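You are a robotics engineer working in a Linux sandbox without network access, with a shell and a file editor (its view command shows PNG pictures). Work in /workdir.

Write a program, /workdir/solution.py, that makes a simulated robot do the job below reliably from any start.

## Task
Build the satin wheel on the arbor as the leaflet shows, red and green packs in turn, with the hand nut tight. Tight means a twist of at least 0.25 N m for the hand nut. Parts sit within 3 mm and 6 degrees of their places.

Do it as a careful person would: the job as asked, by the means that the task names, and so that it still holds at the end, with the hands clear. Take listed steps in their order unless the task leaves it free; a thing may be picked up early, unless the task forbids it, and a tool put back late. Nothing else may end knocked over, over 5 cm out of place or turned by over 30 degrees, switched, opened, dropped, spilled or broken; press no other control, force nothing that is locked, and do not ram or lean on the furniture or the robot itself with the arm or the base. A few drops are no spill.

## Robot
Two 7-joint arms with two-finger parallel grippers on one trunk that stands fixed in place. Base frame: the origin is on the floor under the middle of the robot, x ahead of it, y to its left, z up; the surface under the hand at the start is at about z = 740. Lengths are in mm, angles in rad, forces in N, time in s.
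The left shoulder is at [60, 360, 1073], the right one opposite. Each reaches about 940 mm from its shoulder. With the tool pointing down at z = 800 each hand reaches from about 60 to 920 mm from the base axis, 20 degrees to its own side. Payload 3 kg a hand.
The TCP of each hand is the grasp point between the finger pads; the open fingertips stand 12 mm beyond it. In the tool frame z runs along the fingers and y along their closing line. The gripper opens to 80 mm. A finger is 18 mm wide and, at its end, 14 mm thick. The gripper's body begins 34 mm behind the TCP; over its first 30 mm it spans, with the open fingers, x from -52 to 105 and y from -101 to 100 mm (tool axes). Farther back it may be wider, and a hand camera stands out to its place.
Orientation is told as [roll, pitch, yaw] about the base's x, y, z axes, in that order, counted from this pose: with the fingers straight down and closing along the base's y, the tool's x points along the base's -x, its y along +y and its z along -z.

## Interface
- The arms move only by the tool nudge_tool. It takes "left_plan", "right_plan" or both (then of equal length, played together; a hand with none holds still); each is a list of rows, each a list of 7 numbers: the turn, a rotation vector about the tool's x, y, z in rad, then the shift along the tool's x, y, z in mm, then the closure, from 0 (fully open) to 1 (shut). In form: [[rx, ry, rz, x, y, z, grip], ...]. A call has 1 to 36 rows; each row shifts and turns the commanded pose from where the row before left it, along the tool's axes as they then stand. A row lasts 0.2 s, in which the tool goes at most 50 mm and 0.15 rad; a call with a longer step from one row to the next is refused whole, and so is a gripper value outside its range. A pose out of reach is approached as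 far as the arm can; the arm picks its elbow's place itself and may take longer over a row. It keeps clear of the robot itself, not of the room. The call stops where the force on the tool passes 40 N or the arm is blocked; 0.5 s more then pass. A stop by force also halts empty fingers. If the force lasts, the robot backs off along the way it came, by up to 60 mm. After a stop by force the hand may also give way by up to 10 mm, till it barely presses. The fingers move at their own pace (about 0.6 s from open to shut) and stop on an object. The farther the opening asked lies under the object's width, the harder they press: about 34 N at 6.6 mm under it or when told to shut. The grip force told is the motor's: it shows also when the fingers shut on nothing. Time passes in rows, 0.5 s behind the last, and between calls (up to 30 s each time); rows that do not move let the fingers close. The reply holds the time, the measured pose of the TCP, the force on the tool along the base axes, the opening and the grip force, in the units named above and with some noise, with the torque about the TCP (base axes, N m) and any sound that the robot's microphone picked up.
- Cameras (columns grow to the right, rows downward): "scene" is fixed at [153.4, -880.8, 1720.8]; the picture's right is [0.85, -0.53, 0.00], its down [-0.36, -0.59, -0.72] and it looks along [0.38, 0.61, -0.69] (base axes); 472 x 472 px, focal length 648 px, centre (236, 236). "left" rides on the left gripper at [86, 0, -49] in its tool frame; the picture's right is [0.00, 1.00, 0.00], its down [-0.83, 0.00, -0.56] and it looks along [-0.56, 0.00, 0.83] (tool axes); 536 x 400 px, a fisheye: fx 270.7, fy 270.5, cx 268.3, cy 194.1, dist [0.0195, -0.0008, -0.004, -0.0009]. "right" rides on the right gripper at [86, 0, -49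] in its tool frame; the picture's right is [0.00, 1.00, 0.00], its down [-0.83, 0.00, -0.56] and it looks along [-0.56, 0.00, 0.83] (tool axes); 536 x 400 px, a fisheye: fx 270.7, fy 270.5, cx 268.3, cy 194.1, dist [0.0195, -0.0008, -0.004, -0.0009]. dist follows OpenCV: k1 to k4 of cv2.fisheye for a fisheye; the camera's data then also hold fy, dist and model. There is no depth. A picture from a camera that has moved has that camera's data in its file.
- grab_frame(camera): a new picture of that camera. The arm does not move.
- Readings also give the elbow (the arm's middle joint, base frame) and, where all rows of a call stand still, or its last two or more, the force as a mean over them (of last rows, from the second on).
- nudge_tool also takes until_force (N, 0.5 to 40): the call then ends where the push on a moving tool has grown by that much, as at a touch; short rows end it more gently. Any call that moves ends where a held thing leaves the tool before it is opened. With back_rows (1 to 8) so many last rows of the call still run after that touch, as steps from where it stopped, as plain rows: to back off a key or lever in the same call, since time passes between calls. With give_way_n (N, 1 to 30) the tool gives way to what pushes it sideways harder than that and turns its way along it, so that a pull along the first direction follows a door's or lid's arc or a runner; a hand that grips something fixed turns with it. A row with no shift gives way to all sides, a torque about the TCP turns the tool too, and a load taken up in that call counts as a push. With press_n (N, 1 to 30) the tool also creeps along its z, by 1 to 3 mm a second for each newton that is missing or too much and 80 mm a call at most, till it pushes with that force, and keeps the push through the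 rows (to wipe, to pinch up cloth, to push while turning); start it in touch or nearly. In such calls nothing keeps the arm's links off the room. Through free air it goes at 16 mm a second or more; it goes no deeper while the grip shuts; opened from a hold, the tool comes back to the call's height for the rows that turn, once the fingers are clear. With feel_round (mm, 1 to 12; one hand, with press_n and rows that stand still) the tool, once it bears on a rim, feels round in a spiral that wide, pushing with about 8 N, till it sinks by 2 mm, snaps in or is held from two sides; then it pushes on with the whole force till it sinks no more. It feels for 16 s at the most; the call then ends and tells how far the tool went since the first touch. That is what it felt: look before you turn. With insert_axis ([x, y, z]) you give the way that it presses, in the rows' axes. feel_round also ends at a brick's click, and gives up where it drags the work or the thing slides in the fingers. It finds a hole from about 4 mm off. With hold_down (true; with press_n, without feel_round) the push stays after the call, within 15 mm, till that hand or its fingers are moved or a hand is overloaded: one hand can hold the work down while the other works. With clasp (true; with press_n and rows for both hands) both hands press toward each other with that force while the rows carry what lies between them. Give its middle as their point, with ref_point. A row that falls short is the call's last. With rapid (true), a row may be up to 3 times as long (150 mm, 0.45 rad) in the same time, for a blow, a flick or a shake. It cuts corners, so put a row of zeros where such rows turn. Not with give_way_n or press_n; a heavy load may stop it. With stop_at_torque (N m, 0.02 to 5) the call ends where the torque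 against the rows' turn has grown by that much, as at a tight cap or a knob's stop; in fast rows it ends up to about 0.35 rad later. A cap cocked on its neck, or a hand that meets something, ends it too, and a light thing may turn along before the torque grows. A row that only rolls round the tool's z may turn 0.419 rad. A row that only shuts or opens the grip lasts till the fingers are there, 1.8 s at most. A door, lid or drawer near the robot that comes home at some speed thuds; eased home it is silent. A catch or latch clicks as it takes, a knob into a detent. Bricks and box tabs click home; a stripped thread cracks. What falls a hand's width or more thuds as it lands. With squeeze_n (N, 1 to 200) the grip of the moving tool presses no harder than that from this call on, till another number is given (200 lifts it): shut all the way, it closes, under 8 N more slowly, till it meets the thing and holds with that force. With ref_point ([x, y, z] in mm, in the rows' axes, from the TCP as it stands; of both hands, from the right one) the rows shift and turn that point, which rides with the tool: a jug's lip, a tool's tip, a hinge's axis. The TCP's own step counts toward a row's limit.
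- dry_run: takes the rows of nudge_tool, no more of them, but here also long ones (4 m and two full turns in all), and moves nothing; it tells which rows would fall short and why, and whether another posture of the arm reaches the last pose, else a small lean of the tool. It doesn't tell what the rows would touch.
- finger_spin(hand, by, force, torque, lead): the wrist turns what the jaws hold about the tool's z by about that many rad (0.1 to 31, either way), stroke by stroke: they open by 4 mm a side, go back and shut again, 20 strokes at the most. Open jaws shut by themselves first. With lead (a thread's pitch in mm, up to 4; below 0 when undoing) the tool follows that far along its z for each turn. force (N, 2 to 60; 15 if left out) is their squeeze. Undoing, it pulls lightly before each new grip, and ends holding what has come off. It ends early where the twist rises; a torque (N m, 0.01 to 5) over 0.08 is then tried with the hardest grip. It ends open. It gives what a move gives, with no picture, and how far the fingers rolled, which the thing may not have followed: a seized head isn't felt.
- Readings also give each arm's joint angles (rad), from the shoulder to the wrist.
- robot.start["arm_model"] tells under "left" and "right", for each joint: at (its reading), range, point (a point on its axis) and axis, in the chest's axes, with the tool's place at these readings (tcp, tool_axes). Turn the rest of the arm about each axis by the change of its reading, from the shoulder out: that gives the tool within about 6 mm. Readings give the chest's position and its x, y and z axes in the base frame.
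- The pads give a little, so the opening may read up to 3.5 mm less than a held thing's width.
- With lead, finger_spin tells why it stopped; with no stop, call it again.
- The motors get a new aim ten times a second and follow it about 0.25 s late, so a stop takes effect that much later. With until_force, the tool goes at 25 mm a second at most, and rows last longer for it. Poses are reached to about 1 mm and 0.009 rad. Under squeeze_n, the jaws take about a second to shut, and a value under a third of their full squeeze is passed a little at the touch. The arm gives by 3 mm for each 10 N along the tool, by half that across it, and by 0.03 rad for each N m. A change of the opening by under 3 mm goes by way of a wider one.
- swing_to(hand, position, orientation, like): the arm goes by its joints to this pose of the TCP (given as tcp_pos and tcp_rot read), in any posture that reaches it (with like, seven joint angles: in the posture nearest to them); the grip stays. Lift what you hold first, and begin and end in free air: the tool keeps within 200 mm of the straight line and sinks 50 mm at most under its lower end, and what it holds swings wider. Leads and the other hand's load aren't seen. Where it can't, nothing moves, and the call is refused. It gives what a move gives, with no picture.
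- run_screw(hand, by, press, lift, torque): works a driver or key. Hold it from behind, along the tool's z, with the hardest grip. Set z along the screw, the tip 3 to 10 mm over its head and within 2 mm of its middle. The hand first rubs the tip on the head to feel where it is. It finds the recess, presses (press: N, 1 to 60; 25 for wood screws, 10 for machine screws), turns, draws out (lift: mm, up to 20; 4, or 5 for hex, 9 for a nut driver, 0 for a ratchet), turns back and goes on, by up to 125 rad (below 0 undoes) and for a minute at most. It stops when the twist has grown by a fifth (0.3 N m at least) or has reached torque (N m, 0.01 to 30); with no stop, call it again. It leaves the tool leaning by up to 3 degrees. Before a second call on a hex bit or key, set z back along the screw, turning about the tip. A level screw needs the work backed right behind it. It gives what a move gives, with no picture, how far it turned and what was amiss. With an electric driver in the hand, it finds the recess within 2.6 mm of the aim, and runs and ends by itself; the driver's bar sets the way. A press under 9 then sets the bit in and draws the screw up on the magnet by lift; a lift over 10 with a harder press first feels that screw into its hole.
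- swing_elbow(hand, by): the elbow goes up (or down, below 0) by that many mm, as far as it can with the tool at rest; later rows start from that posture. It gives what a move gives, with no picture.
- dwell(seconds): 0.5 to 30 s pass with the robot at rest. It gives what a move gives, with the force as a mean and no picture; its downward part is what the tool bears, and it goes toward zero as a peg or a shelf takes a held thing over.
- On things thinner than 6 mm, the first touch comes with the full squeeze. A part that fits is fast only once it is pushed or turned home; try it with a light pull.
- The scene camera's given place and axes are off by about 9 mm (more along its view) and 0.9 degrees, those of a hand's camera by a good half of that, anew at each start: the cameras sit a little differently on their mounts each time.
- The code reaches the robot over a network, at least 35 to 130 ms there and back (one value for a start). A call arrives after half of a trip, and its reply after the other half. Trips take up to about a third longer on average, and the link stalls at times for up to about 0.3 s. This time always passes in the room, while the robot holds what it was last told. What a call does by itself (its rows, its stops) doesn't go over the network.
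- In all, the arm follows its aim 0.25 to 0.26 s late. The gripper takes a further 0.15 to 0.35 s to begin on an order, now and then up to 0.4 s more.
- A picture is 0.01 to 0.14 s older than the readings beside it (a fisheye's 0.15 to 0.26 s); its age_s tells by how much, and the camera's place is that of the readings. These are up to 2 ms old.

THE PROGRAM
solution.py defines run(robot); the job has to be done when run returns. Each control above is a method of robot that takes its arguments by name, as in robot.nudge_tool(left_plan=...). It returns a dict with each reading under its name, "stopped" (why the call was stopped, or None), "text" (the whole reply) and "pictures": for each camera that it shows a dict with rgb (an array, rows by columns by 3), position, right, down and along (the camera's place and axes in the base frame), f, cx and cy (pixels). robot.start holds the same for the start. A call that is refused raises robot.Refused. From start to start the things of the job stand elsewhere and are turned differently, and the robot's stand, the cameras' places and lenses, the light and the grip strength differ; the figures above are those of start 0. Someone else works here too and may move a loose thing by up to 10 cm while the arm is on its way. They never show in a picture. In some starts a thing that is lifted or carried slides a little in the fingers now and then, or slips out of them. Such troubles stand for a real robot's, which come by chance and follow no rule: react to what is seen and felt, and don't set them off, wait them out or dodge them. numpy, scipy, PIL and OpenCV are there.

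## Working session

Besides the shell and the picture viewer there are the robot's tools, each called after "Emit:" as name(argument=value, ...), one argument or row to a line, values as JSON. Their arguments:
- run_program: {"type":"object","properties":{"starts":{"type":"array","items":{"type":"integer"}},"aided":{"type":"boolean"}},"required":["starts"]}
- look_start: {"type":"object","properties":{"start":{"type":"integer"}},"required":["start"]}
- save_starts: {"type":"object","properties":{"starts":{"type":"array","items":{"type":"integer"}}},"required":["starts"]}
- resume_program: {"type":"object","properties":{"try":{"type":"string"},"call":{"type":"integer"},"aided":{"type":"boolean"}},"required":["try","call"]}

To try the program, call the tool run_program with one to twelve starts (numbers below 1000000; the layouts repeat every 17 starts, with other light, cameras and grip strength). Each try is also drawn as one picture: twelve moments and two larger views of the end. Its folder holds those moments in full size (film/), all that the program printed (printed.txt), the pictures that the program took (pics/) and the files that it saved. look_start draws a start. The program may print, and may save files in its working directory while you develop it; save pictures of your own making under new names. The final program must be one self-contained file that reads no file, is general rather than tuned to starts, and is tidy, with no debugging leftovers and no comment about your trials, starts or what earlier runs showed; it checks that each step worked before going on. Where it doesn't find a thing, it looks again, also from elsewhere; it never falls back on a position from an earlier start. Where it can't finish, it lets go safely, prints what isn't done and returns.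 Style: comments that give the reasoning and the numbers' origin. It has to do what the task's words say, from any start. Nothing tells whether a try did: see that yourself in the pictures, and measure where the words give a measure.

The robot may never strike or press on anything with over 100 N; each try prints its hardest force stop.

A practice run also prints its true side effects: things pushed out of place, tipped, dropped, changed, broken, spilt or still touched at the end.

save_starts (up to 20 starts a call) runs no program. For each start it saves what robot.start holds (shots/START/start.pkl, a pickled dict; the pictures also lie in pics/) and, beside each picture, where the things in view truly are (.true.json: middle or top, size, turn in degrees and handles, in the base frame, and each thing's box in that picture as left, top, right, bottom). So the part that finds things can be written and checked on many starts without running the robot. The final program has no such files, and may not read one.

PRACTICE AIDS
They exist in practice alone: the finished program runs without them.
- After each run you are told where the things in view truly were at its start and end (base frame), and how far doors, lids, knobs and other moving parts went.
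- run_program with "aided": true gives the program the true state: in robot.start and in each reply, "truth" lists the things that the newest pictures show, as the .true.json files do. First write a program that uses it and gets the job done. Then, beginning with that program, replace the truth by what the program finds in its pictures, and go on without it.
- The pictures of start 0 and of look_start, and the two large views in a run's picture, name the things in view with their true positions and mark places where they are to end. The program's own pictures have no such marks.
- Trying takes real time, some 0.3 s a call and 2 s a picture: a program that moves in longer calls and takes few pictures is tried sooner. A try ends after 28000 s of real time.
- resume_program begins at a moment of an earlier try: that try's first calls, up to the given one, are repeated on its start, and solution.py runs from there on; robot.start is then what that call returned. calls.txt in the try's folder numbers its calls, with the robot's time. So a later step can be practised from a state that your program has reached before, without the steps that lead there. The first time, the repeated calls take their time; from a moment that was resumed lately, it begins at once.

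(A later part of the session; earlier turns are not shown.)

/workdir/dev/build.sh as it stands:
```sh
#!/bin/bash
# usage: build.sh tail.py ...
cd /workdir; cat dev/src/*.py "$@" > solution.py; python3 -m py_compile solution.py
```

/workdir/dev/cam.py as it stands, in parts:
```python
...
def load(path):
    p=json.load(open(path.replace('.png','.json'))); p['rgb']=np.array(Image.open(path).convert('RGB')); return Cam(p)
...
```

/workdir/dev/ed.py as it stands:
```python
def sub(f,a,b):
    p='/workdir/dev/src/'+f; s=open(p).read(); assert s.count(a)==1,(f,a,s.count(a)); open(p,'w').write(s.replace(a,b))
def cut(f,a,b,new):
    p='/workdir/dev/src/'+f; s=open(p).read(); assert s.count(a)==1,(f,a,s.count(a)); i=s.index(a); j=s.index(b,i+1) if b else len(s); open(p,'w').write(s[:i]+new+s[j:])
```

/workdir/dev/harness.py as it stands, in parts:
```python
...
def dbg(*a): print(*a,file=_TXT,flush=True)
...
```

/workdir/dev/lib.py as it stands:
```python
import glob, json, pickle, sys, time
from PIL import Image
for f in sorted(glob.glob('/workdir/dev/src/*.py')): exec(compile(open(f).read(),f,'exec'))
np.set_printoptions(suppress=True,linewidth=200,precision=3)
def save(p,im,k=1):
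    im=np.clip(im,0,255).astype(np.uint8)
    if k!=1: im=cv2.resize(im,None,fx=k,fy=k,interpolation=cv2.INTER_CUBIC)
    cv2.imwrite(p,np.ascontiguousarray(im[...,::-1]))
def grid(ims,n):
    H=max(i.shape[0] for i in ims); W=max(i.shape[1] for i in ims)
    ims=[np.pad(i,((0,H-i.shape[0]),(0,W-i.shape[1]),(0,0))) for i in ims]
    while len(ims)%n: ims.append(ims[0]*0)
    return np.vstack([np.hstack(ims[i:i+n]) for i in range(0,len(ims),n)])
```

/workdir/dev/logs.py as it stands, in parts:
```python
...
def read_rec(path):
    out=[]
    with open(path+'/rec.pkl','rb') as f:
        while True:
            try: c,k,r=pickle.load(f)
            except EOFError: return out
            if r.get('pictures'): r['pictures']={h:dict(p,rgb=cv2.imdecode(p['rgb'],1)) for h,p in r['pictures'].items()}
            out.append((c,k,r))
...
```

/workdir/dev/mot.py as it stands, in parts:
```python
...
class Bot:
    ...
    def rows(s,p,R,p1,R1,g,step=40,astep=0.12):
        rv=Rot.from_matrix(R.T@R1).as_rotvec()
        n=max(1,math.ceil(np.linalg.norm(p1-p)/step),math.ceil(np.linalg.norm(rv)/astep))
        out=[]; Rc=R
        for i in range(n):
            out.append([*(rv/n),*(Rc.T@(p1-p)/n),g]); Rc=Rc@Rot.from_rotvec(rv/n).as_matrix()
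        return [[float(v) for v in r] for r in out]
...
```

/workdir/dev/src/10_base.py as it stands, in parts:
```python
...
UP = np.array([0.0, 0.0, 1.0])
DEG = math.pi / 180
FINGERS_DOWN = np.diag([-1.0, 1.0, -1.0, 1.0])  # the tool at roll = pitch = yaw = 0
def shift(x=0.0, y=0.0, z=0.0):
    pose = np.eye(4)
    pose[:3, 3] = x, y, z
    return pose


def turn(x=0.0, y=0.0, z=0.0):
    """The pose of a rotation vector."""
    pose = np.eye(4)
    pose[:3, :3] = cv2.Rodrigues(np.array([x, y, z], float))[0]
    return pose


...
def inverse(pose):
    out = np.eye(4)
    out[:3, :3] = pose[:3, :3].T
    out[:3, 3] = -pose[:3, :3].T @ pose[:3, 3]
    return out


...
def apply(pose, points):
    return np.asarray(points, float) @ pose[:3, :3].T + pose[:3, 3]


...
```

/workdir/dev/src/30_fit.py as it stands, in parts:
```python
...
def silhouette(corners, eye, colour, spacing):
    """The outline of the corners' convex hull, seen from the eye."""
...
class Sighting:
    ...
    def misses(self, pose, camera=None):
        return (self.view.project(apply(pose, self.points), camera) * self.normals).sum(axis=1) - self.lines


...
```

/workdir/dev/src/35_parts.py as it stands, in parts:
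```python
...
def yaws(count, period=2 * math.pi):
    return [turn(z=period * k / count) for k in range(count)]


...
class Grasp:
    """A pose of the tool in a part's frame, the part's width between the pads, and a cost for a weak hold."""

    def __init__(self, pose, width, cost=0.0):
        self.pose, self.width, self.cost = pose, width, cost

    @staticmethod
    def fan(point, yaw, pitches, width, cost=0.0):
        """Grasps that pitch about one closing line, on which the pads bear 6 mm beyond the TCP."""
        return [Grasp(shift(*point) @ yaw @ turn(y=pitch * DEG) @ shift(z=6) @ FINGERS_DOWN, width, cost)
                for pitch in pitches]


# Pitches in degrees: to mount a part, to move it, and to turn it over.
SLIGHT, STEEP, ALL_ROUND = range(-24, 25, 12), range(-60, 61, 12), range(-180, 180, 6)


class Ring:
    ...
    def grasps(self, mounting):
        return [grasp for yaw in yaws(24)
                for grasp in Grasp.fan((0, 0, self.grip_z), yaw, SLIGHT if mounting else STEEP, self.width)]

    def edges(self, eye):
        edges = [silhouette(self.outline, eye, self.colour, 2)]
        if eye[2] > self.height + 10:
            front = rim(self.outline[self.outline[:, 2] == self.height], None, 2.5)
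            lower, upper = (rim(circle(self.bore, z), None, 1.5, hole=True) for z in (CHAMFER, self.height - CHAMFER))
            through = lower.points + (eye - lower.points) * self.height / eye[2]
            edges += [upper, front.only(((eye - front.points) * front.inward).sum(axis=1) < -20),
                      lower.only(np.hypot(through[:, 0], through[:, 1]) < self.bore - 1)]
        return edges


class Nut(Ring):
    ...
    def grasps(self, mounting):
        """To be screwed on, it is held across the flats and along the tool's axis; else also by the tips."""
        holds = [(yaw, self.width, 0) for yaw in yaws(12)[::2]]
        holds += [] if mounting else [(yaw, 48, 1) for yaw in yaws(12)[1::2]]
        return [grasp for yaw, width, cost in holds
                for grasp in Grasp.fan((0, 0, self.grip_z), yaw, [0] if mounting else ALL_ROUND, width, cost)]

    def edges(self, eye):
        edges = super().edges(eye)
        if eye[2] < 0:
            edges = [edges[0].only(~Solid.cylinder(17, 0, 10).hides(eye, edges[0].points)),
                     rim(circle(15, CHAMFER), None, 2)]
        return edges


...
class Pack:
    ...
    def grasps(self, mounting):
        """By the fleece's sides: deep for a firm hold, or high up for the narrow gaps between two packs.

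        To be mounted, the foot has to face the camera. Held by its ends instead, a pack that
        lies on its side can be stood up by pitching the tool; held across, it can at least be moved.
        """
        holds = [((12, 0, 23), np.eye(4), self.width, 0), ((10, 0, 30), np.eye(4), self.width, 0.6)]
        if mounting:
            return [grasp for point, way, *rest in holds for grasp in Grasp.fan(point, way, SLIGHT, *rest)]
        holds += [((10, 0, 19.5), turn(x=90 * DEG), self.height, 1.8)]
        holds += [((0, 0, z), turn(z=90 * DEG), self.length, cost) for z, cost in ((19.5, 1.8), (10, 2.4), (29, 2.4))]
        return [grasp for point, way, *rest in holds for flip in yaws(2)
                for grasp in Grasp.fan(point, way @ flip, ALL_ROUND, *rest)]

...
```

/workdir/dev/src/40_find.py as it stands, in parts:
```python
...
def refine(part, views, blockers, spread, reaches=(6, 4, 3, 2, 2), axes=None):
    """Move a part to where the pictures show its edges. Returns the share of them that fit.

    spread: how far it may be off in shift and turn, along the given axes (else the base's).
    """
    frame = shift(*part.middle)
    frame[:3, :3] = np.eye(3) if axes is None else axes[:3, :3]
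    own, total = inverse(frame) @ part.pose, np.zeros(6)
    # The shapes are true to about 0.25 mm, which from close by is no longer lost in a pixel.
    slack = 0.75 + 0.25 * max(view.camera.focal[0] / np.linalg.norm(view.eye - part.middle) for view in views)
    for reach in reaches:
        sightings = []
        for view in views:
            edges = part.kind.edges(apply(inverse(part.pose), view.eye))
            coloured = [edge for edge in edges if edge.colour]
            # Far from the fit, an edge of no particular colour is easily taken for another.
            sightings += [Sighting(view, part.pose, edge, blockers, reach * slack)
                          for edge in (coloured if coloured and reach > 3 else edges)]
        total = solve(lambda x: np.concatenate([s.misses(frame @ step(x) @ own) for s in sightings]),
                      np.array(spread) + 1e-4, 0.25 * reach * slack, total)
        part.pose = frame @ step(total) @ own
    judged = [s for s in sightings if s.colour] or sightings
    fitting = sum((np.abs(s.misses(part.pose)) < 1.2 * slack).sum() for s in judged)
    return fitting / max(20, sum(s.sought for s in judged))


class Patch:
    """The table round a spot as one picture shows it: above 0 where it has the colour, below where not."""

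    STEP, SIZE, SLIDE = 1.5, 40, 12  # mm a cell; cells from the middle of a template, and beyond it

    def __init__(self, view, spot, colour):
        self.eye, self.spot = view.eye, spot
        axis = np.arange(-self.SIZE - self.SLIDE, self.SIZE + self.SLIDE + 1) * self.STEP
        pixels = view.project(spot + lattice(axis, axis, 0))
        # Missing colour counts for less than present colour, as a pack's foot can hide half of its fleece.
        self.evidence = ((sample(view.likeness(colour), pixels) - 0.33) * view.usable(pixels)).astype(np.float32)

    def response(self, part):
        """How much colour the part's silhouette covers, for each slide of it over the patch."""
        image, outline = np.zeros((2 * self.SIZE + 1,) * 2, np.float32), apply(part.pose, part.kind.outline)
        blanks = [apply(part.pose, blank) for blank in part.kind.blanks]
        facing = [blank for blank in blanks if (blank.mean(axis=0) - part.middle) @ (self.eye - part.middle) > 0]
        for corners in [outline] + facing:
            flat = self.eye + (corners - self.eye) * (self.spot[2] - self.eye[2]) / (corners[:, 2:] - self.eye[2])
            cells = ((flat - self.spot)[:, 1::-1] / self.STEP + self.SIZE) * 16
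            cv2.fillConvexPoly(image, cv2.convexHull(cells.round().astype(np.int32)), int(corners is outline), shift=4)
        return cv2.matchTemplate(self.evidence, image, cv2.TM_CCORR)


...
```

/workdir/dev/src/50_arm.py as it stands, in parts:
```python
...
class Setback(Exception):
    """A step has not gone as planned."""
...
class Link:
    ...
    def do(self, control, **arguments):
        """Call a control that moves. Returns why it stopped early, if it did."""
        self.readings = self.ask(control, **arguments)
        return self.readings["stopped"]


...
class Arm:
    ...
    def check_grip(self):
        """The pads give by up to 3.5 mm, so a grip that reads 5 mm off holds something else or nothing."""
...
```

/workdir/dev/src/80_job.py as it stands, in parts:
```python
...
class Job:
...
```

View /tmp/c.png

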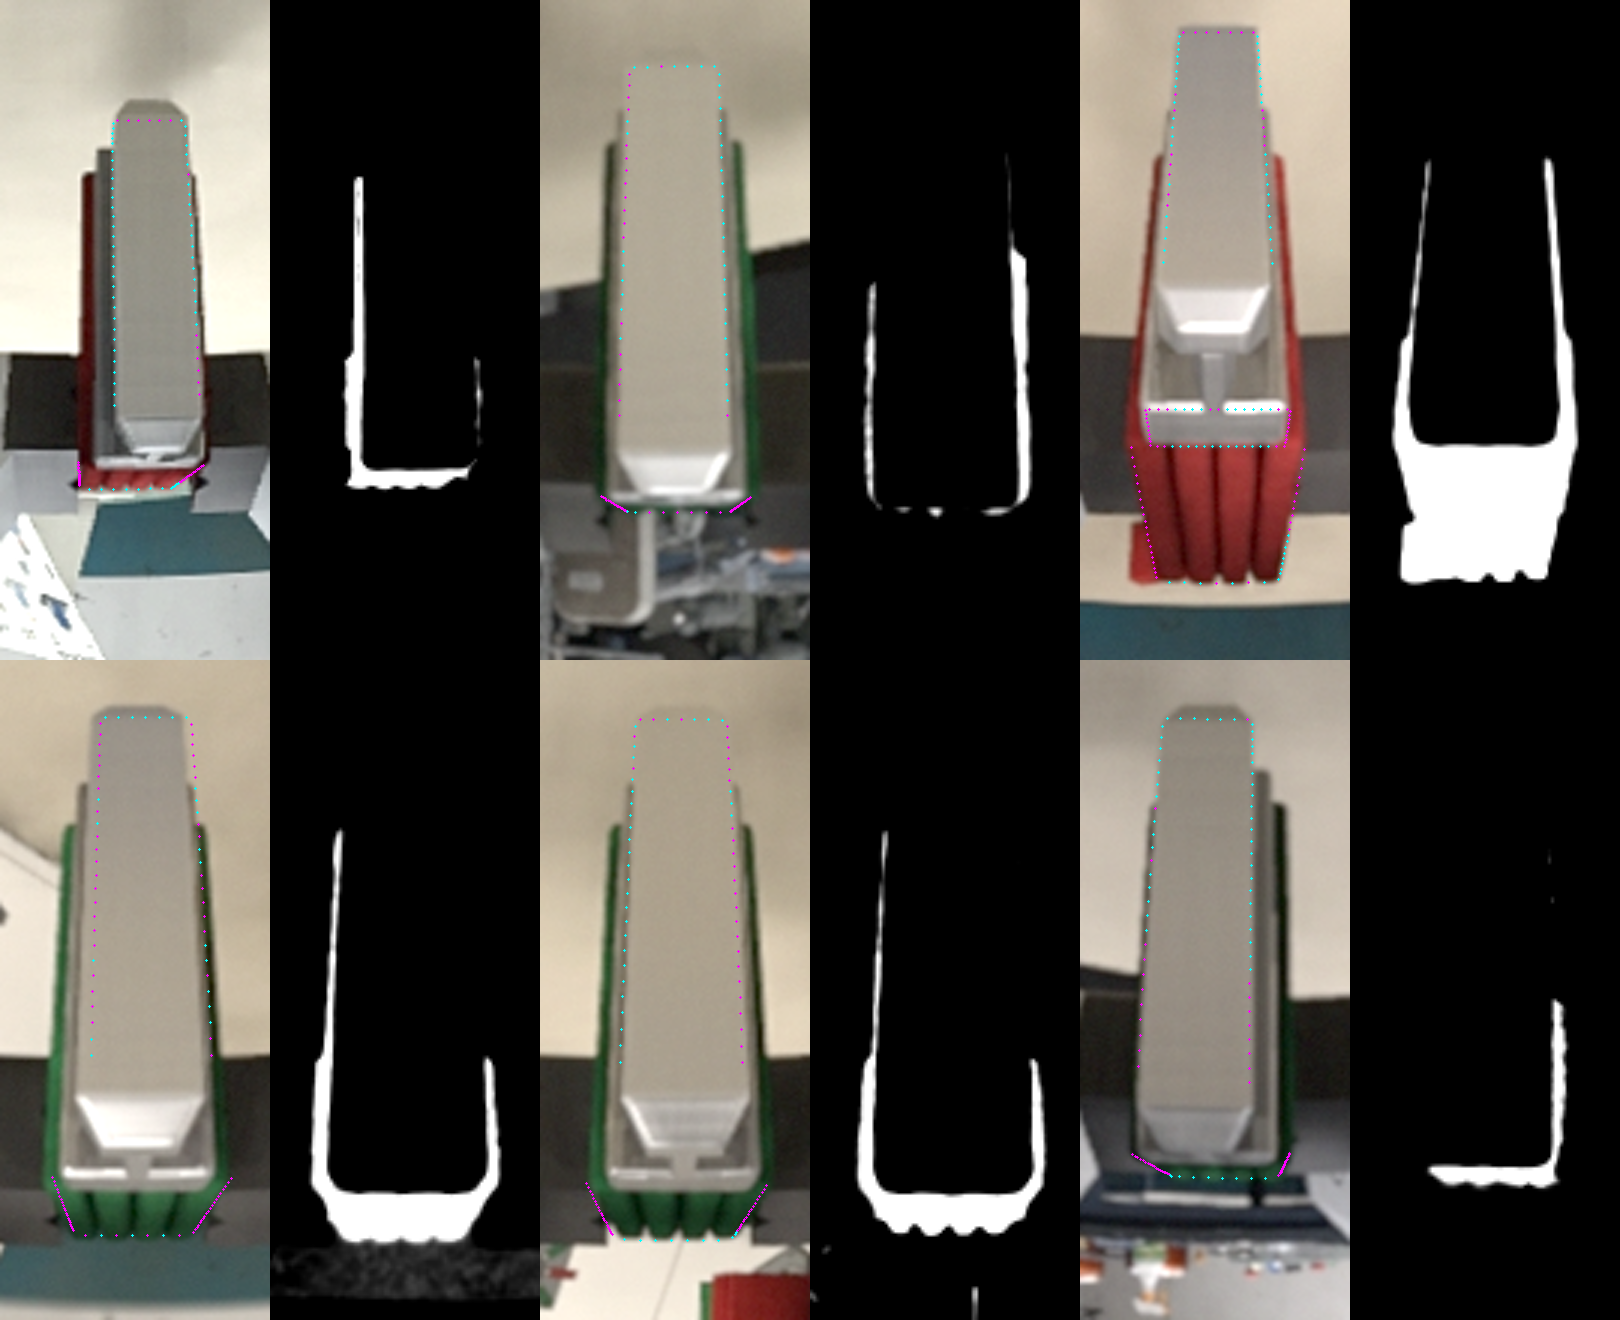

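```bash
cd /workdir && python3 - <<'E'
exec(open('/workdir/dev/ed.py').read())
cut('40_find.py','    judged = [s for s in sightings if s.colour] or sightings','\n\nclass Patch','''    judged = [s for s in sightings if s.colour]  # the surer ones, where there are enough of them
    judged = judged if sum(s.sought for s in judged) >= 20 else sightings
    fitting = sum((np.abs(s.misses(part.pose)) < 1.2 * slack).sum() for s in judged)
    return fitting / max(20, sum(s.sought for s in judged))
''')
sub('35_parts.py','''        return [grasp for yaw in yaws(24)
                for grasp in Grasp.fan((0, 0, self.grip_z), yaw, SLIGHT if mounting else STEEP, self.width)]
''','''        """Across a diameter, from the end that is up; on its edge, a ring can be taken from either."""
        return [grasp for end in self.ends for yaw in yaws(24)
                for grasp in Grasp.fan(apply(end, UP * self.grip_z), end @ yaw @ inverse(shift(*end[:3, 3] @ end[:3, :3])),
                                       SLIGHT if mounting else STEEP, self.width)]
''')
# fan takes the whole frame instead of a point and a yaw
cut('35_parts.py','    @staticmethod\n    def fan(','\n\n# Pitches in degrees','''    @staticmethod
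    def fan(frame, pitches, width, cost=0.0):
        """Grasps that pitch about the frame's y axis, on which the pads bear 6 mm beyond the TCP."""
        return [Grasp(frame @ turn(y=pitch * DEG) @ shift(z=6) @ FINGERS_DOWN, width, cost) for pitch in pitches]
''')
cut('35_parts.py','        return [grasp for end in self.ends for yaw in yaws(24)','\n    def edges(self, eye):\n        edges = [silhouette(self.outline','''        return [grasp for end in self.ends for yaw in yaws(24)
                for grasp in Grasp.fan(end @ shift(z=self.grip_z) @ yaw, SLIGHT if mounting else STEEP, self.width)]
''')
sub('35_parts.py','Grasp.fan((0, 0, self.grip_z), yaw, [0] if mounting else ALL_ROUND, width, cost)','Grasp.fan(shift(z=self.grip_z) @ yaw, [0] if mounting else ALL_ROUND, width, cost)')
cut('35_parts.py','        holds = [((12, 0, 23)','\n    def edges(self, eye):\n        # Seen from','''        holds = [(shift(12, 0, 23), self.width, 0), (shift(10, 0, 30), self.width, 0.6)]
        if mounting:
            return [grasp for frame, width, cost in holds for grasp in Grasp.fan(frame, SLIGHT, width, cost)]
        holds += [(shift(10, 0, 19.5) @ turn(x=90 * DEG), self.height, 1.8)]
        holds += [(shift(z=z) @ turn(z=90 * DEG), self.length, cost) for z, cost in ((19.5, 1.8), (10, 2.4), (29, 2.4))]
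        return [grasp for frame, width, cost in holds for flip in yaws(2)
                for grasp in Grasp.fan(frame @ flip, ALL_ROUND, width, cost)]
''')
E
cat > dev/stress.py <<'E'


# ======== development stress test: lets go of parts in mid-carry (not part of the final program) ========
import random
_rng=random.Random(os.getcwd()); _DROPS=collections.Counter(); _ARMED=[]
_P={'flange':0.5,'hub':0.7,'brass collar':0.6,'hand nut':0.7,'red pack':0.15,'green pack':0.25}
_route=Job.route
def _r(self,arm,tool,above=0.0):
    if arm.load and _DROPS[arm.load.kind.name]<2 and sum(_DROPS.values())<8 and _rng.random()<_P[arm.load.kind.name]:
        _DROPS[arm.load.kind.name]+=1; _ARMED.append(1)
    try: return _route(self,arm,tool,above)
    finally: _ARMED.clear()
Job.route=_r
_play=Arm.play
def _pl(self,poses,rest=0,**o):
    if _ARMED and self.load and len(poses)>3:
        _ARMED.clear(); j=_rng.randrange(max(1,min(len(poses),28)-2)); rows=self.rows(poses[:j+4])
        for r in rows[j:]: r[6]=float(max(0,1-(self.load.width+14)/80))
        rows+=[[0.0]*6+[rows[-1][6]]]*2+[[0.0]*6+[1.0]]
        dbg('DROP',self.load.kind.name,'row',j,'of',len(poses)); self.link.do('nudge_tool',**{f'{self.name}_plan':rows}); self.check_grip(); raise Setback('drop failed')
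    return _play(self,poses,rest,**o)
Arm.play=_pl
E
dev/build.sh dev/harness.py dev/stress.py; python3 dev/t15.py 0 8 13
```

```text
0 4s H [reL12>12 t0 w60] flL0 huR0 reR0 reR0 reL0 reL24 grR0 grR0 grR24 [grR0>0 t0 w16] grL0 flL0 brL0 haR0
8 5s H [grR0>0 t0 w16] H [haL0>0 t0 w42] H flR0 huL0 reR0 reL0 reL0 [reL2>12 t0 w16] reR0 grR0 grR0 grR0 [grR0>0 t0 w16] grL0 flR0 brR0 haR0
13 6s H [reL0>0 t0 w16] H [grR24>24 t0 w16] H [grR0>0 t0 w16] flL0 huL0 reL0 reL0 reL0 T-90/-90 reL0 grL0 grL0 grR0 [grR30>20 t0 w60] grL0 flL0 brL0 haL0
```

Emit:
run_program(
  starts=[34,35,36,38,39,46],
  aided=true,
)

```text
start 34: the program ran to its end; ended at 1608 s after 1066 calls; force stops 0; side effects: none; picture: runs/019_start34/film.png
truly, at the start (base frame, mm): wheel flange middle [788.0, 372.0, 745.0], turned 78.0 degrees; wheel flange middle [709.0, 137.0, 745.0], turned 99.0 degrees; slotted hub middle [741.0, -213.0, 760.0], turned -109.0 degrees; red fleece pack middle [789.0, 257.0, 760.0], turned 108.0 degrees; red fleece pack middle [473.0, 139.0, 760.0], turned 17.0 degrees; red fleece pack middle [550.0, 36.0, 760.0], turned 14.0 degrees; red fleece pack middle [810.0, 12.0, 760.0], turned 94.0 degrees; green fleece pack middle [712.0, -127.0, 760.0], turned -38.0 degrees; green fleece pack middle [475.0, -253.0, 760.0], turned 98.0 degrees; green fleece pack middle [585.0, -177.0, 760.0], turned 3.0 degrees; green fleece pack middle [747.0, -350.0, 760.0], turned -125.0 degrees; brass collar middle [510.0, -103.0, 746.0], turned -57.0 degrees; hand nut middle [556.0, -254.0, 753.0], turned 89.0 degrees; pack rack middle [635.0, 290.0, 748.0], turned -90.0 degrees; pack rack middle [635.0, -330.0, 748.0], turned -90.0 degrees
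truly, at the end (base frame, mm): wheel flange middle [670.0, -20.0, 790.0], turned -43.0 degrees; wheel flange middle [687.0, 45.0, 838.0], turned 108.0 degrees; slotted hub middle [670.0, -20.0, 815.0], turned -134.0 degrees; red fleece pack middle [622.0, -21.0, 814.0], turned -179.0 degrees; red fleece pack middle [671.0, -68.0, 814.0], turned -88.0 degrees; red fleece pack middle [718.0, -19.0, 814.0], turned 1.0 degrees; red fleece pack middle [669.0, 28.0, 814.0], turned 91.0 degrees; green fleece pack middle [704.0, -53.0, 814.0], turned -44.0 degrees; green fleece pack middle [703.0, 15.0, 814.0], turned 46.0 degrees; green fleece pack middle [635.0, 13.0, 814.0], turned 136.0 degrees; green fleece pack middle [637.0, -55.0, 814.0], turned -134.0 degrees; brass collar middle [510.0, -103.0, 746.0], turned -57.0 degrees; hand nut middle [556.0, -254.0, 753.0], turned 89.0 degrees; leaflet middle [967.0, 7.0, 873.0], turned -89.0 degrees; pack rack middle [632.0, -337.0, 748.0], turned -89.0 degrees; pack rack middle [635.0, 290.0, 748.0], turned -90.0 degrees
Setback: the flange is not in the fingers.
Setback: the hub is not in the fingers.
Setback: the red pack is not in the fingers.
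Setback: the red pack is not in the fingers.
Setback: the green pack is not in the fingers.
Setback: the green pack is not in the fingers.
Setback: the green pack is not in the fingers.
Setback: the flange is not in the fingers.
Setback: no flange is seen.
Setback: no flange is seen.
harness quit ('no flange is seen',)
cpu 116 calls 1066

start 35: the program ran to its end; ended at 2331 s after 1555 calls; force stops 0; side effects: wheel red3 is still touched; wheel flange0 was dropped, not set down; wheel hub was dropped, not set down; picture: runs/019_start35/film.png
truly, at the start (base frame, mm): wheel flange middle [737.0, -119.0, 745.0], turned 109.0 degrees; wheel flange middle [611.0, 100.0, 745.0], turned 11.0 degrees; slotted hub middle [806.0, 157.0, 760.0], turned 69.0 degrees; red fleece pack middle [759.0, 416.0, 768.0], turned -43.0 degrees; red fleece pack middle [611.0, 190.0, 760.0], turned -116.0 degrees; red fleece pack middle [892.0, 330.0, 760.0], turned -7.0 degrees; red fleece pack middle [673.0, 12.0, 760.0], turned 73.0 degrees; green fleece pack middle [640.0, -180.0, 760.0], turned -172.0 degrees; green fleece pack middle [845.0, -311.0, 760.0], turned 32.0 degrees; green fleece pack middle [654.0, -434.0, 760.0], turned 50.0 degrees; green fleece pack middle [875.0, -190.0, 760.0], turned 40.0 degrees; brass collar middle [725.0, 141.0, 746.0], turned 7.0 degrees; hand nut middle [610.0, -48.0, 753.0], turned 31.0 degrees; pack rack middle [719.0, 330.0, 748.0], turned -88.0 degrees; pack rack middle [735.0, -280.0, 748.0], turned -90.0 degrees
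truly, at the end (base frame, mm): wheel flange middle [770.0, 30.0, 840.0], turned -132.0 degrees; wheel flange middle [770.0, 30.0, 790.0], turned -104.0 degrees; slotted hub middle [770.0, 30.0, 815.0], turned -160.0 degrees; red fleece pack middle [750.0, -13.0, 814.0], turned -115.0 degrees; red fleece pack middle [791.0, 73.0, 814.0], turned 65.0 degrees; red fleece pack middle [814.0, 10.0, 814.0], turned -25.0 degrees; red fleece pack middle [727.0, 50.0, 814.0], turned 155.0 degrees; green fleece pack middle [754.0, 75.0, 814.0], turned 110.0 degrees; green fleece pack middle [787.0, -15.0, 814.0], turned -70.0 degrees; green fleece pack middle [725.0, 14.0, 814.0], turned -160.0 degrees; green fleece pack middle [815.0, 46.0, 814.0], turned 20.0 degrees; brass collar middle [677.0, 77.0, 746.0], turned 2.0 degrees; hand nut middle [610.0, -48.0, 753.0], turned 31.0 degrees; pack rack middle [719.0, 330.0, 748.0], turned -88.0 degrees; pack rack middle [735.0, -280.0, 748.0], turned -90.0 degrees; leaflet middle [1043.0, -43.0, 873.0], turned -89.0 degrees
Setback: the brass collar is not in the fingers.
Setback: the hub is not in the fingers.
Setback: the hub is not in the fingers.
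Setback: the green pack is not in the fingers.
Setback: the green pack is not in the fingers.
Setback: the right arm has no free way.
Setback: the green pack is not in the fingers.
Setback: the flange is not in the fingers.
Setback: the flange is not in the fingers.
Setback: the flange is not in the fingers.
Setback: the flange is not in the fingers.
Setback: the flange is not in the fingers.
Setback: something is in the way to the brass collar.
Setback: the brass collar is not in the fingers.
Setback: something is in the way to the brass collar.
Setback: something is in the way to the brass collar.
harness quit ('something is in the way to the brass collar',)
cpu 190 calls 1555

start 36: the program ran to its end; ended at 1187 s after 770 calls; force stops 0; side effects: none; picture: runs/019_start36/film.png
truly, at the start (base frame, mm): wheel flange middle [834.0, 220.0, 745.0], turned 39.0 degrees; wheel flange middle [812.0, -181.0, 745.0], turned -34.0 degrees; slotted hub middle [627.0, 63.0, 760.0], turned -50.0 degrees; red fleece pack middle [545.0, 261.0, 760.0], turned 28.0 degrees; red fleece pack middle [778.0, 350.0, 760.0], turned -19.0 degrees; red fleece pack middle [623.0, 244.0, 760.0], turned 101.0 degrees; red fleece pack middle [750.0, 86.0, 760.0], turned 43.0 degrees; green fleece pack middle [596.0, -445.0, 760.0], turned 40.0 degrees; green fleece pack middle [908.0, -384.0, 760.0], turned -57.0 degrees; green fleece pack middle [877.0, -278.0, 760.0], turned 32.0 degrees; green fleece pack middle [677.0, -254.0, 768.0], turned 162.0 degrees; brass collar middle [534.0, -105.0, 746.0], turned 54.0 degrees; hand nut middle [816.0, -93.0, 753.0], turned -165.0 degrees; pack rack middle [702.0, -308.0, 748.0], turned -91.0 degrees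; pack rack middle [685.0, 290.0, 748.0], turned -90.0 degrees
truly, at the end (base frame, mm): wheel flange middle [834.0, 220.0, 745.0], turned 39.0 degrees; wheel flange middle [720.0, -20.0, 790.0], turned -62.0 degrees; slotted hub middle [720.0, -19.0, 815.0], turned 143.0 degrees; red fleece pack middle [713.0, 28.0, 814.0], turned 98.0 degrees; red fleece pack middle [767.0, -12.0, 814.0], turned 8.0 degrees; red fleece pack middle [672.0, -26.0, 814.0], turned -173.0 degrees; red fleece pack middle [727.0, -67.0, 814.0], turned -82.0 degrees; green fleece pack middle [451.0, -209.0, 760.0], turned 120.0 degrees; green fleece pack middle [908.0, -384.0, 760.0], turned -57.0 degrees; green fleece pack middle [877.0, -278.0, 760.0], turned 32.0 degrees; green fleece pack middle [451.0, 1.0, 760.0], turned 30.0 degrees; brass collar middle [534.0, -105.0, 746.0], turned 54.0 degrees; hand nut middle [449.0, 151.0, 753.0], turned -59.0 degrees; pack rack middle [702.0, -307.0, 748.0], turned -91.0 degrees
Setback: the hand nut is not where it should be.
Setback: the hub is not in the fingers.
Setback: the hub is not in the fingers.
Setback: the green pack is not in the fingers.
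Setback: the green pack does not go on.
Setback: the green pack is not in the fingers.
Setback: the left arm has no free way.
Setback: the left arm did not arrive: out of reach.
Setback: the left arm did not arrive: out of reach.
harness quit ('the left arm did not arrive: out of reach',)
cpu 98 calls 770

start 38: the program ran to its end; ended at 914 s after 577 calls; force stops 0; side effects: none; picture: runs/019_start38/film.png
truly, at the start (base frame, mm): wheel flange middle [613.0, -6.0, 745.0], turned 44.0 degrees; wheel flange middle [781.0, 172.0, 745.0], turned -110.0 degrees; slotted hub middle [482.0, 456.0, 760.0], turned 31.0 degrees; red fleece pack middle [505.0, 112.0, 760.0], turned -2.0 degrees; red fleece pack middle [869.0, 415.0, 760.0], turned 63.0 degrees; red fleece pack middle [748.0, 385.0, 760.0], turned -129.0 degrees; red fleece pack middle [470.0, 249.0, 760.0], turned 112.0 degrees; green fleece pack middle [595.0, -100.0, 768.0], turned 72.0 degrees; green fleece pack middle [762.0, -149.0, 760.0], turned -26.0 degrees; green fleece pack middle [488.0, 41.0, 760.0], turned -99.0 degrees; green fleece pack middle [459.0, -62.0, 760.0], turned 108.0 degrees; brass collar middle [446.0, -173.0, 746.0], turned -89.0 degrees; hand nut middle [675.0, 246.0, 753.0], turned -95.0 degrees; pack rack middle [635.0, -180.0, 748.0], turned -90.0 degrees; pack rack middle [635.0, 440.0, 748.0], turned -90.0 degrees
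truly, at the end (base frame, mm): wheel flange middle [613.0, -6.0, 745.0], turned 44.0 degrees; wheel flange middle [670.0, 130.0, 790.0], turned -93.0 degrees; slotted hub middle [606.0, 368.0, 777.0], turned -168.0 degrees; red fleece pack middle [505.0, 112.0, 760.0], turned -2.0 degrees; red fleece pack middle [869.0, 415.0, 760.0], turned 63.0 degrees; red fleece pack middle [748.0, 385.0, 760.0], turned -129.0 degrees; red fleece pack middle [470.0, 249.0, 760.0], turned 112.0 degrees; green fleece pack middle [595.0, -100.0, 768.0], turned 72.0 degrees; green fleece pack middle [762.0, -149.0, 760.0], turned -26.0 degrees; green fleece pack middle [488.0, 41.0, 760.0], turned -99.0 degrees; green fleece pack middle [459.0, -62.0, 760.0], turned 108.0 degrees; brass collar middle [446.0, -173.0, 746.0], turned -89.0 degrees; hand nut middle [669.0, 296.0, 753.0], turned 121.0 degrees; leaflet middle [945.0, 61.0, 873.0], turned -93.0 degrees; pack rack middle [635.0, 440.0, 748.0], turned -90.0 degrees; pack rack middle [635.0, -180.0, 748.0], turned -90.0 degrees
Setback: the flange is not in the fingers.
Setback: the hand nut is not in the fingers.
Setback: the flange is not in the fingers.
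Setback: the hub is not in the fingers.
Setback: the hub is not in the fingers.
Setback: no hub is seen.
Setback: no hub is seen.
harness quit ('no hub is seen',)
cpu 226 calls 577

start 39: the program ran to its end; ended at 529 s after 330 calls; force stops 0; side effects: wheel red3 is still touched; picture: runs/019_start39/film.png
truly, at the start (base frame, mm): wheel flange middle [491.0, 142.0, 745.0], turned -97.0 degrees; wheel flange middle [488.0, -50.0, 745.0], turned -5.0 degrees; slotted hub middle [783.0, 121.0, 760.0], turned 127.0 degrees; red fleece pack middle [592.0, 494.0, 760.0], turned -90.0 degrees; red fleece pack middle [811.0, 412.0, 760.0], turned 54.0 degrees; red fleece pack middle [746.0, 220.0, 760.0], turned -31.0 degrees; red fleece pack middle [467.0, 172.0, 760.0], turned 24.0 degrees; green fleece pack middle [804.0, -241.0, 760.0], turned 78.0 degrees; green fleece pack middle [705.0, -100.0, 760.0], turned -16.0 degrees; green fleece pack middle [494.0, -253.0, 760.0], turned -71.0 degrees; green fleece pack middle [796.0, -328.0, 760.0], turned 49.0 degrees; brass collar middle [665.0, 183.0, 746.0], turned 50.0 degrees; hand nut middle [543.0, -154.0, 753.0], turned -107.0 degrees; pack rack middle [635.0, -280.0, 748.0], turned -90.0 degrees; pack rack middle [635.0, 340.0, 748.0], turned -90.0 degrees; leaflet middle [948.0, 62.0, 873.0], turned -93.0 degrees
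truly, at the end (base frame, mm): wheel flange middle [670.0, 30.0, 790.0], turned -90.0 degrees; wheel flange middle [488.0, -50.0, 745.0], turned -5.0 degrees; slotted hub middle [670.0, 30.0, 815.0], turned 45.0 degrees; red fleece pack middle [718.0, 30.0, 814.0], turned 0.0 degrees; red fleece pack middle [811.0, 412.0, 760.0], turned 54.0 degrees; red fleece pack middle [670.0, -18.0, 814.0], turned -90.0 degrees; red fleece pack middle [585.0, 30.0, 798.0], turned 116.0 degrees; green fleece pack middle [804.0, -241.0, 760.0], turned 78.0 degrees; green fleece pack middle [451.0, 59.0, 760.0], turned -30.0 degrees; green fleece pack middle [494.0, -253.0, 760.0], turned -71.0 degrees; brass collar middle [665.0, 183.0, 746.0], turned 50.0 degrees; hand nut middle [543.0, -154.0, 753.0], turned -107.0 degrees; pack rack middle [635.0, -280.0, 748.0], turned -90.0 degrees; pack rack middle [635.0, 340.0, 748.0], turned -90.0 degrees; leaflet middle [948.0, 62.0, 873.0], turned -93.0 degrees
Setback: the red pack is not in the fingers.
Setback: the red pack is not in the fingers.
Setback: the right arm has no free way.
Setback: the right arm has no free way.
harness quit ('the right arm has no free way',)
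cpu 42 calls 330

start 46: the program ran to its end; ended at 878 s after 595 calls; force stops 0; side effects: wheel hub on the floor; picture: runs/019_start46/film.png
truly, at the start (base frame, mm): wheel flange middle [792.0, -55.0, 745.0], turned 131.0 degrees; wheel flange middle [508.0, -189.0, 745.0], turned -163.0 degrees; slotted hub middle [427.0, 62.0, 760.0], turned -109.0 degrees; red fleece pack middle [483.0, 259.0, 748.0], turned -82.0 degrees; red fleece pack middle [842.0, 311.0, 760.0], turned 15.0 degrees; red fleece pack middle [554.0, 509.0, 760.0], turned 110.0 degrees; red fleece pack middle [703.0, 347.0, 760.0], turned 129.0 degrees; green fleece pack middle [481.0, -100.0, 760.0], turned 81.0 degrees; green fleece pack middle [720.0, -103.0, 760.0], turned -93.0 degrees; green fleece pack middle [532.0, -360.0, 760.0], turned -69.0 degrees; green fleece pack middle [592.0, -217.0, 767.0], turned -179.0 degrees; brass collar middle [778.0, -284.0, 746.0], turned 137.0 degrees; hand nut middle [634.0, -75.0, 753.0], turned 173.0 degrees; pack rack middle [641.0, -288.0, 748.0], turned -87.0 degrees; pack rack middle [553.0, 275.0, 748.0], turned -74.0 degrees
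truly, at the end (base frame, mm): wheel flange middle [792.0, -55.0, 745.0], turned 131.0 degrees; wheel flange middle [670.0, 30.0, 790.0], turned -157.0 degrees; slotted hub middle [244.0, -187.0, 20.0], turned 145.0 degrees; red fleece pack middle [483.0, 259.0, 748.0], turned -82.0 degrees; red fleece pack middle [842.0, 311.0, 760.0], turned 15.0 degrees; red fleece pack middle [554.0, 509.0, 760.0], turned 110.0 degrees; red fleece pack middle [703.0, 347.0, 760.0], turned 129.0 degrees; green fleece pack middle [481.0, -100.0, 760.0], turned 81.0 degrees; green fleece pack middle [720.0, -103.0, 760.0], turned -93.0 degrees; green fleece pack middle [532.0, -360.0, 760.0], turned -69.0 degrees; green fleece pack middle [592.0, -217.0, 767.0], turned -179.0 degrees; brass collar middle [778.0, -284.0, 746.0], turned 137.0 degrees; hand nut middle [440.0, 146.0, 753.0], turned 132.0 degrees; pack rack middle [553.0, 275.0, 748.0], turned -74.0 degrees; leaflet middle [954.0, -7.0, 873.0], turned -93.0 degrees; pack rack middle [641.0, -288.0, 748.0], turned -87.0 degrees
Setback: the hand nut is not in the fingers.
Setback: the flange is not in the fingers.
Setback: the flange is not in the fingers.
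Setback: the hub is not in the fingers.
Setback: the hub is not in the fingers.
Setback: no hub is seen.
Setback: no hub is seen.
harness quit ('no hub is seen',)
cpu 92 calls 595
```

```bash
cd /workdir; cp -r dev/src dev/src_v4; S='s/"[a-z]* joints allow[^"]*"//'; grep -v "fit " runs/019_start36/debug.txt | tail -22 | sed "$S" | cut -c1-330; echo ======; grep -v "fit " runs/019_start39/debug.txt | tail -14 | sed "$S" | cut -c1-330
```

```text
753 look left
755 nudge l 1173.8 8 [448.6, -209.2, 782.2] [0.012, 0.515, -2.597] F [0.9, 0.4, -0.2] w 59.6 {'until_force': 6} []
756 nudge l 1175.7 5 [447.5, -211.0, 777.6] [0.016, 0.518, -2.594] F [0.6, -0.6, 1.0] w 59.6 {'until_force': 4} [, "stopped in row 5 (left hand): the force on the tool changed by as much as was asked; the commanded pose now lies on the row's line, as far along as the tool got"]
757 nudge l 1177.1 1 [447.5, -210.9, 777.6] [0.016, 0.518, -2.594] F [0.3, -0.4, 0.5] w 66.9  []
758 nudge l 1178.7 5 [445.1, -207.7, 839.2] [0.017, 0.52, -2.594] F [0.6, 0.3, 0.0] w 66.9  []
759 nudge l 1180.0 4 [448.0, -211.3, 837.2] [0.017, 0.52, -2.594] F [-0.8, -0.3, 0.7] w 66.9  []
760 look left
PLAN green pack [ 451. -209.  759.] right mount [681.   9. 795.] slot 7 w 16.0 32.0 tilt 0 0
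761 dry left left hand would fall short: row 2, 3, 4, 5, 6, 7, 8, 9, 10, 11, 12, 13, 14 (row 2: the arm would meet the other arm; short by 65.0 mm and 0.227 rad; another posture of the arm reaches the last pose)
SETBACK the left arm has no free way ['_tk', 'take', 'travel', '_r', 'route']
762 nudge l 1181.1 1 [448.2, -211.3, 837.4] [0.017, 0.52, -2.594] F [-0.1, 0.2, 0.8] w 66.9  []
763 nudge l 1181.9 2 [448.0, -211.1, 847.9] [0.019, 0.518, -2.594] F [0.4, -0.3, 1.4] w 66.9  ['left hand out of reach, approached as far as the arm can: row 1 (row 1: the arm would meet the other arm; short by 21.0 mm and 0.0 rad)', ]
764 nudge l 1182.7 2 [448.0, -211.1, 847.8] [0.019, 0.52, -2.594] F [0.7, -0.4, -0.5] w 66.9  ['left hand out of reach, approached as far as the arm can: row 1 (row 1: the arm would meet the other arm; short by 24.0 mm and 0.0 rad)', ]
SETBACK the left arm did not arrive: out of reach ['run', 'build', 'look_again', 'free_hand', 'go']
765 nudge l 1183.4 1 [448.0, -211.1, 847.8] [0.019, 0.52, -2.594] F [0.3, -0.1, 0.0] w 66.9  []
766 nudge l 1184.2 2 [448.0, -211.1, 847.8] [0.019, 0.52, -2.594] F [0.1, 0.2, -0.5] w 66.9  ['left hand out of reach, approached as far as the arm can: row 1 (row 1: the arm would meet the other arm; short by 29.0 mm and 0.0 rad)', ]
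767 nudge l 1184.9 2 [448.0, -211.1, 847.8] [0.019, 0.52, -2.594] F [0.3, -0.2, -0.6] w 66.9  ['left hand out of reach, approached as far as the arm can: row 1 (row 1: the arm would meet the other arm; short by 30.0 mm and 0.0 rad)', ]
SETBACK the left arm did not arrive: out of reach ['run', 'build', 'look_again', 'free_hand', 'go']
768 nudge l 1185.7 1 [448.0, -211.1, 847.8] [0.019, 0.52, -2.594] F [-0.2, 0.0, 0.3] w 66.9  []
769 nudge l 1186.5 2 [448.0, -211.1, 847.8] [0.019, 0.52, -2.594] F [0.0, -0.5, -0.1] w 66.9  ['left hand out of reach, approached as far as the arm can: row 1 (row 1: the arm would meet the other arm; short by 30.0 mm and 0.0 rad)', ]
770 nudge l 1187.2 2 [448.0, -211.1, 847.8] [0.019, 0.52, -2.594] F [0.0, -0.3, 0.4] w 66.9  ['left hand out of reach, approached as far as the arm can: row 1 (row 1: the arm would meet the other arm; short by 30.0 mm and 0.0 rad)', ]
SETBACK the left arm did not arrive: out of reach ['run', 'build', 'look_again', 'free_hand', 'go']
======
STOCK [('fla', 488, -50, 745, 0), ('han', 543, -154, 753, 0), ('gre', 795, -329, 759, 0), ('red', 811, 411, 759, 0), ('gre', 450, 60, 759, 0), ('bra', 666, 183, 746, 0), ('red', 585, 30, 752, 74), ('gre', 494, -252, 759, 0), ('gre', 804, -242, 759, 0)] racks 2
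PLAN red pack [585.  30. 752.] right restage [430. 180. 748.] slot None w 60.0 70.0 tilt 16 0
321 nudge l 516.1 32 [461.2, 519.7, 1050.5] [0.0, 0.003, -0.005] F [-0.5, -0.6, -0.7] w 80.1  []
323 nudge r 521.2 20 [574.8, 25.5, 814.2] [0.002, -0.269, 0.451] F [0.0, -0.4, -0.1] w 69.4  []
324 look right
325 nudge r 524.8 14 [574.6, 25.3, 756.2] [0.012, -0.276, 0.447] F [-0.3, -1.3, -1.1] w 69.4 {'until_force': 10} []
326 nudge r 526.5 1 [574.6, 25.1, 756.1] [0.012, -0.276, 0.442] F [0.3, 0.3, 0.5] w 59.6  []
327 nudge r 528.2 5 [574.5, 24.8, 801.2] [0.012, -0.278, 0.448] F [0.3, 0.1, -0.6] w 59.6  []
328 dry right right hand would fall short: row 5, 6, 7 (row 5: the arm would meet the other arm; short by 30.0 mm and 0.087 rad; another posture of the arm reaches the last pose)
SETBACK the right arm has no free way ['carry_out', 'put_down', 'travel', '_r', 'route']
329 dry right right hand would fall short: row 5, 7, 8, 9, 10 (row 5: the arm would meet the other arm; short by 28.0 mm and 0.105 rad; another posture of the arm reaches the last pose)
SETBACK the right arm has no free way ['free_hand', 'put_down', 'travel', '_r', 'route']
330 dry right right hand would fall short: row 4, 5, 6 (row 4: the arm would meet the other arm; short by 10.0 mm and 0.017 rad; another posture of the arm reaches the last pose)
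SETBACK the right arm has no free way ['free_hand', 'put_down', 'travel', '_r', 'route']
```

```bash
cd /workdir && S='s/"[a-z]* joints allow[^"]*"//'; grep -E "PLAN|TURN|SETBACK|DROP" runs/019_start35/debug.txt | sed 's/ \[.[a-z_]*., .*//' | cut -c1-120 | tail -32; grep -v "fit " runs/019_start35/debug.txt | tail -6 | sed "$S" | cut -c1-250; grep "no free" -B1 runs/019_start35/debug.txt | cut -c1-250
```

```text
PLAN green pack [ 641. -180.  759.] left mount [736.  -3. 795.] slot 3 w 16.0 32.0 tilt 0 0
PLAN green pack [ 661. -220.  748.] right restage [450.   0. 740.] slot None w 60.0 76.0 tilt 23 66
DROP green pack row 14 of 23
SETBACK the green pack is not in the fingers
PLAN green pack [516. -81. 747.] left restage [450.   0. 740.] slot None w 60.0 76.0 tilt 28 60
TURN -90.0
PLAN green pack [451.  -0. 759.] left mount [736.  -3. 795.] slot 5 w 16.0 32.0 tilt 0 0
PLAN flange [ 737. -119.  745.] right mount [770.  30. 835.] slot None w 58 74 tilt 12 12
SETBACK the flange is not in the fingers
PLAN flange [ 742. -122.  745.] right mount [770.  30. 835.] slot None w 58 74 tilt 12 12
SETBACK the flange is not in the fingers
PLAN flange [ 743. -109.  745.] right mount [770.  30. 835.] slot None w 58 74 tilt 12 12
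DROP flange row 3 of 10
SETBACK the flange is not in the fingers
PLAN flange [739. -70. 745.] right mount [770.  30. 835.] slot None w 58 74 tilt 24 24
DROP flange row 0 of 7
SETBACK the flange is not in the fingers
PLAN flange [737. -78. 745.] right mount [770.  30. 835.] slot None w 58 74 tilt 12 12
SETBACK the flange is not in the fingers
PLAN flange [756. -64. 745.] right restage [450.   0. 740.] slot None w 58 68 tilt 36 36
PLAN flange [458.   6. 745.] left mount [770.  30. 835.] slot None w 58 74 tilt 0 0
PLAN brass collar [665.  97. 746.] left mount [770.  30. 845.] slot None w 32 42 tilt 0 0
SETBACK something is in the way to the brass collar
PLAN brass collar [665.  98. 746.] left mount [770.  30. 845.] slot None w 32 48 tilt 12 12
DROP brass collar row 1 of 7
SETBACK the brass collar is not in the fingers
PLAN brass collar [677.  77. 746.] left mount [770.  30. 845.] slot None w 32 48 tilt 24 24
SETBACK something is in the way to the brass collar
PLAN brass collar [677.  77. 746.] left mount [770.  30. 845.] slot None w 32 48 tilt 24 24
SETBACK something is in the way to the brass collar
PLAN brass collar [677.  77. 746.] left mount [770.  30. 845.] slot None w 32 48 tilt 24 24
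SETBACK something is in the way to the brass collar
STOCK [('han', 610, -48, 753, 0), ('bra', 677, 77, 746, 0)] racks 2
PLAN brass collar [677.  77. 746.] left mount [770.  30. 845.] slot None w 32 48 tilt 24 24
1553 nudge l 2327.8 34 [673.6, 77.4, 817.2] [0.005, -0.422, -0.133] F [0.7, -0.1, -0.6] w 47.9  []
1554 look left
1555 nudge l 2330.9 15 [674.9, 78.1, 771.9] [-0.009, -0.431, -0.068] F [-3.8, 0.9, 3.4] w 47.9 {'until_force': 10} [, "stopped in row 12 (left hand): the force on the tool changed by as much as was asked; the commanded pose now lies on the row's line
SETBACK something is in the way to the brass collar ['build', 'advance', 'carry_out', '_tk', 'take']
642 dry right right hand would fall short: row 13, 15 (row 13: the arm would meet the other arm; short by 29.0 mm and 0.017 rad; another posture of the arm reaches the last pose)
SETBACK the right arm has no free way ['carry_out', 'put_down', 'travel', '_r', 'route']
```

```bash
cd /workdir && S='s/"[a-z]* joints allow[^"]*"//'; f=runs/019_start35/debug.txt; grep -B5 "SETBACK the flange is not in" $f | grep -v "fit " | sed "$S" | cut -c1-200 | head -14; echo ...; grep -m1 -B4 "SETBACK something" $f | sed "$S" | cut -c1-170; python3 - <<'E'
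exec(open('/workdir/dev/logs.py').read())
L=read_rec('runs/019_start35'); last=None
for n,(c,k,r) in enumerate(L):
    for t in r.get('truth') or []:
        if t['name']=='slotted hub' and (last is None or abs(t['yaw']-last)>0.9): last=t['yaw']; print(n,last,end=' | ')
E
```

```text
879 nudge r 1347.8 15 [736.4, -120.9, 753.8] [0.0, -0.209, 0.584] F [0.5, 0.3, 0.4] w 74.0 {'until_force': 10} []
880 nudge r 1349.4 1 [736.3, -120.7, 753.8] [0.002, -0.21, 0.59] F [-1.5, 0.2, -0.4] w 57.2  []
881 nudge r 1351.9 5 [736.4, -120.1, 801.0] [-0.002, -0.206, 0.58] F [-0.5, 0.0, 0.0] w 0.0  [, 'stopped in row 5 (right hand): the held thing left the tool; the commanded pose is now the measured one
882 dwell r 1353.4 0 [736.4, -120.0, 801.0] [-0.002, -0.206, 0.58] F [-1.0, -0.1, 0.0] w 0.0 {'seconds': 1} 
SETBACK the flange is not in the fingers ['take', 'go', '_pl', 'play', 'check_grip']
--
953 nudge r 1459.0 15 [741.7, -123.0, 754.8] [0.0, -0.209, 1.265] F [-0.3, 0.0, 0.3] w 73.9 {'until_force': 10} []
954 nudge r 1460.6 1 [741.6, -122.9, 754.8] [0.0, -0.209, 1.265] F [-0.3, 0.2, -0.2] w 57.3  []
955 nudge r 1462.2 5 [741.6, -123.1, 800.8] [0.0, -0.209, 1.273] F [-0.4, 0.3, -1.6] w 57.3  []
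957 nudge r 1464.3 13 [759.3, -28.2, 917.3] [0.012, -0.204, 0.803] F [-0.1, 2.8, -0.2] w 0.1  [, 'stopped in row 8 (right hand): the held thing left the tool; the commanded pose is now the measured on
958 dwell r 1465.9 0 [760.2, -30.7, 917.2] [0.005, -0.206, 0.801] F [0.5, 0.3, -0.5] w 0.1 {'seconds': 1} 
SETBACK the flange is not in the fingers ['route', 'go', '_pl', 'play', 'check_grip']
--
1028 nudge r 1569.4 1 [742.5, -110.9, 755.2] [0.005, -0.215, 1.312] F [0.8, -0.7, 0.7] w 57.3  []
...
1282 nudge l 1951.5 15 [665.2, 96.9, 813.9] [0.004, -0.007, -0.916] F [-0.6, -0.5, 0.2] w 41.5  []
1283 look left
   fit look_at brass collar 0.92 moved [ 0.2  0.1 -0.   0.   0.   1.8] [664.9  97.5 746. ] yaw 9.4 lean 0.0 ERR [-0.1 -0.5 -0. ] dyaw 0.0 tilt 0
1284 nudge l 1953.9 15 [665.5, 97.5, 787.3] [0.004, -0.01, -0.901] F [-0.9, 0.4, 3.4] w 41.5 {'until_force': 10} [, "stopped in row 8 (left hand): the force on the tool c
SETBACK something is in the way to the brass collar ['build', 'advance', 'carry_out', '_tk', 'take']
0 69.0 | 193 -126.0 | 335 -135.0 | 342 -136.0 | 370 -46.0 | 389 -47.0 | 390 -46.0 | 407 -47.0 | 439 44.0 | 631 43.0 | 735 -46.0 | 852 -136.0 | 870 -135.0 | 1254 -159.0 | 1284 -160.0 | 
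```

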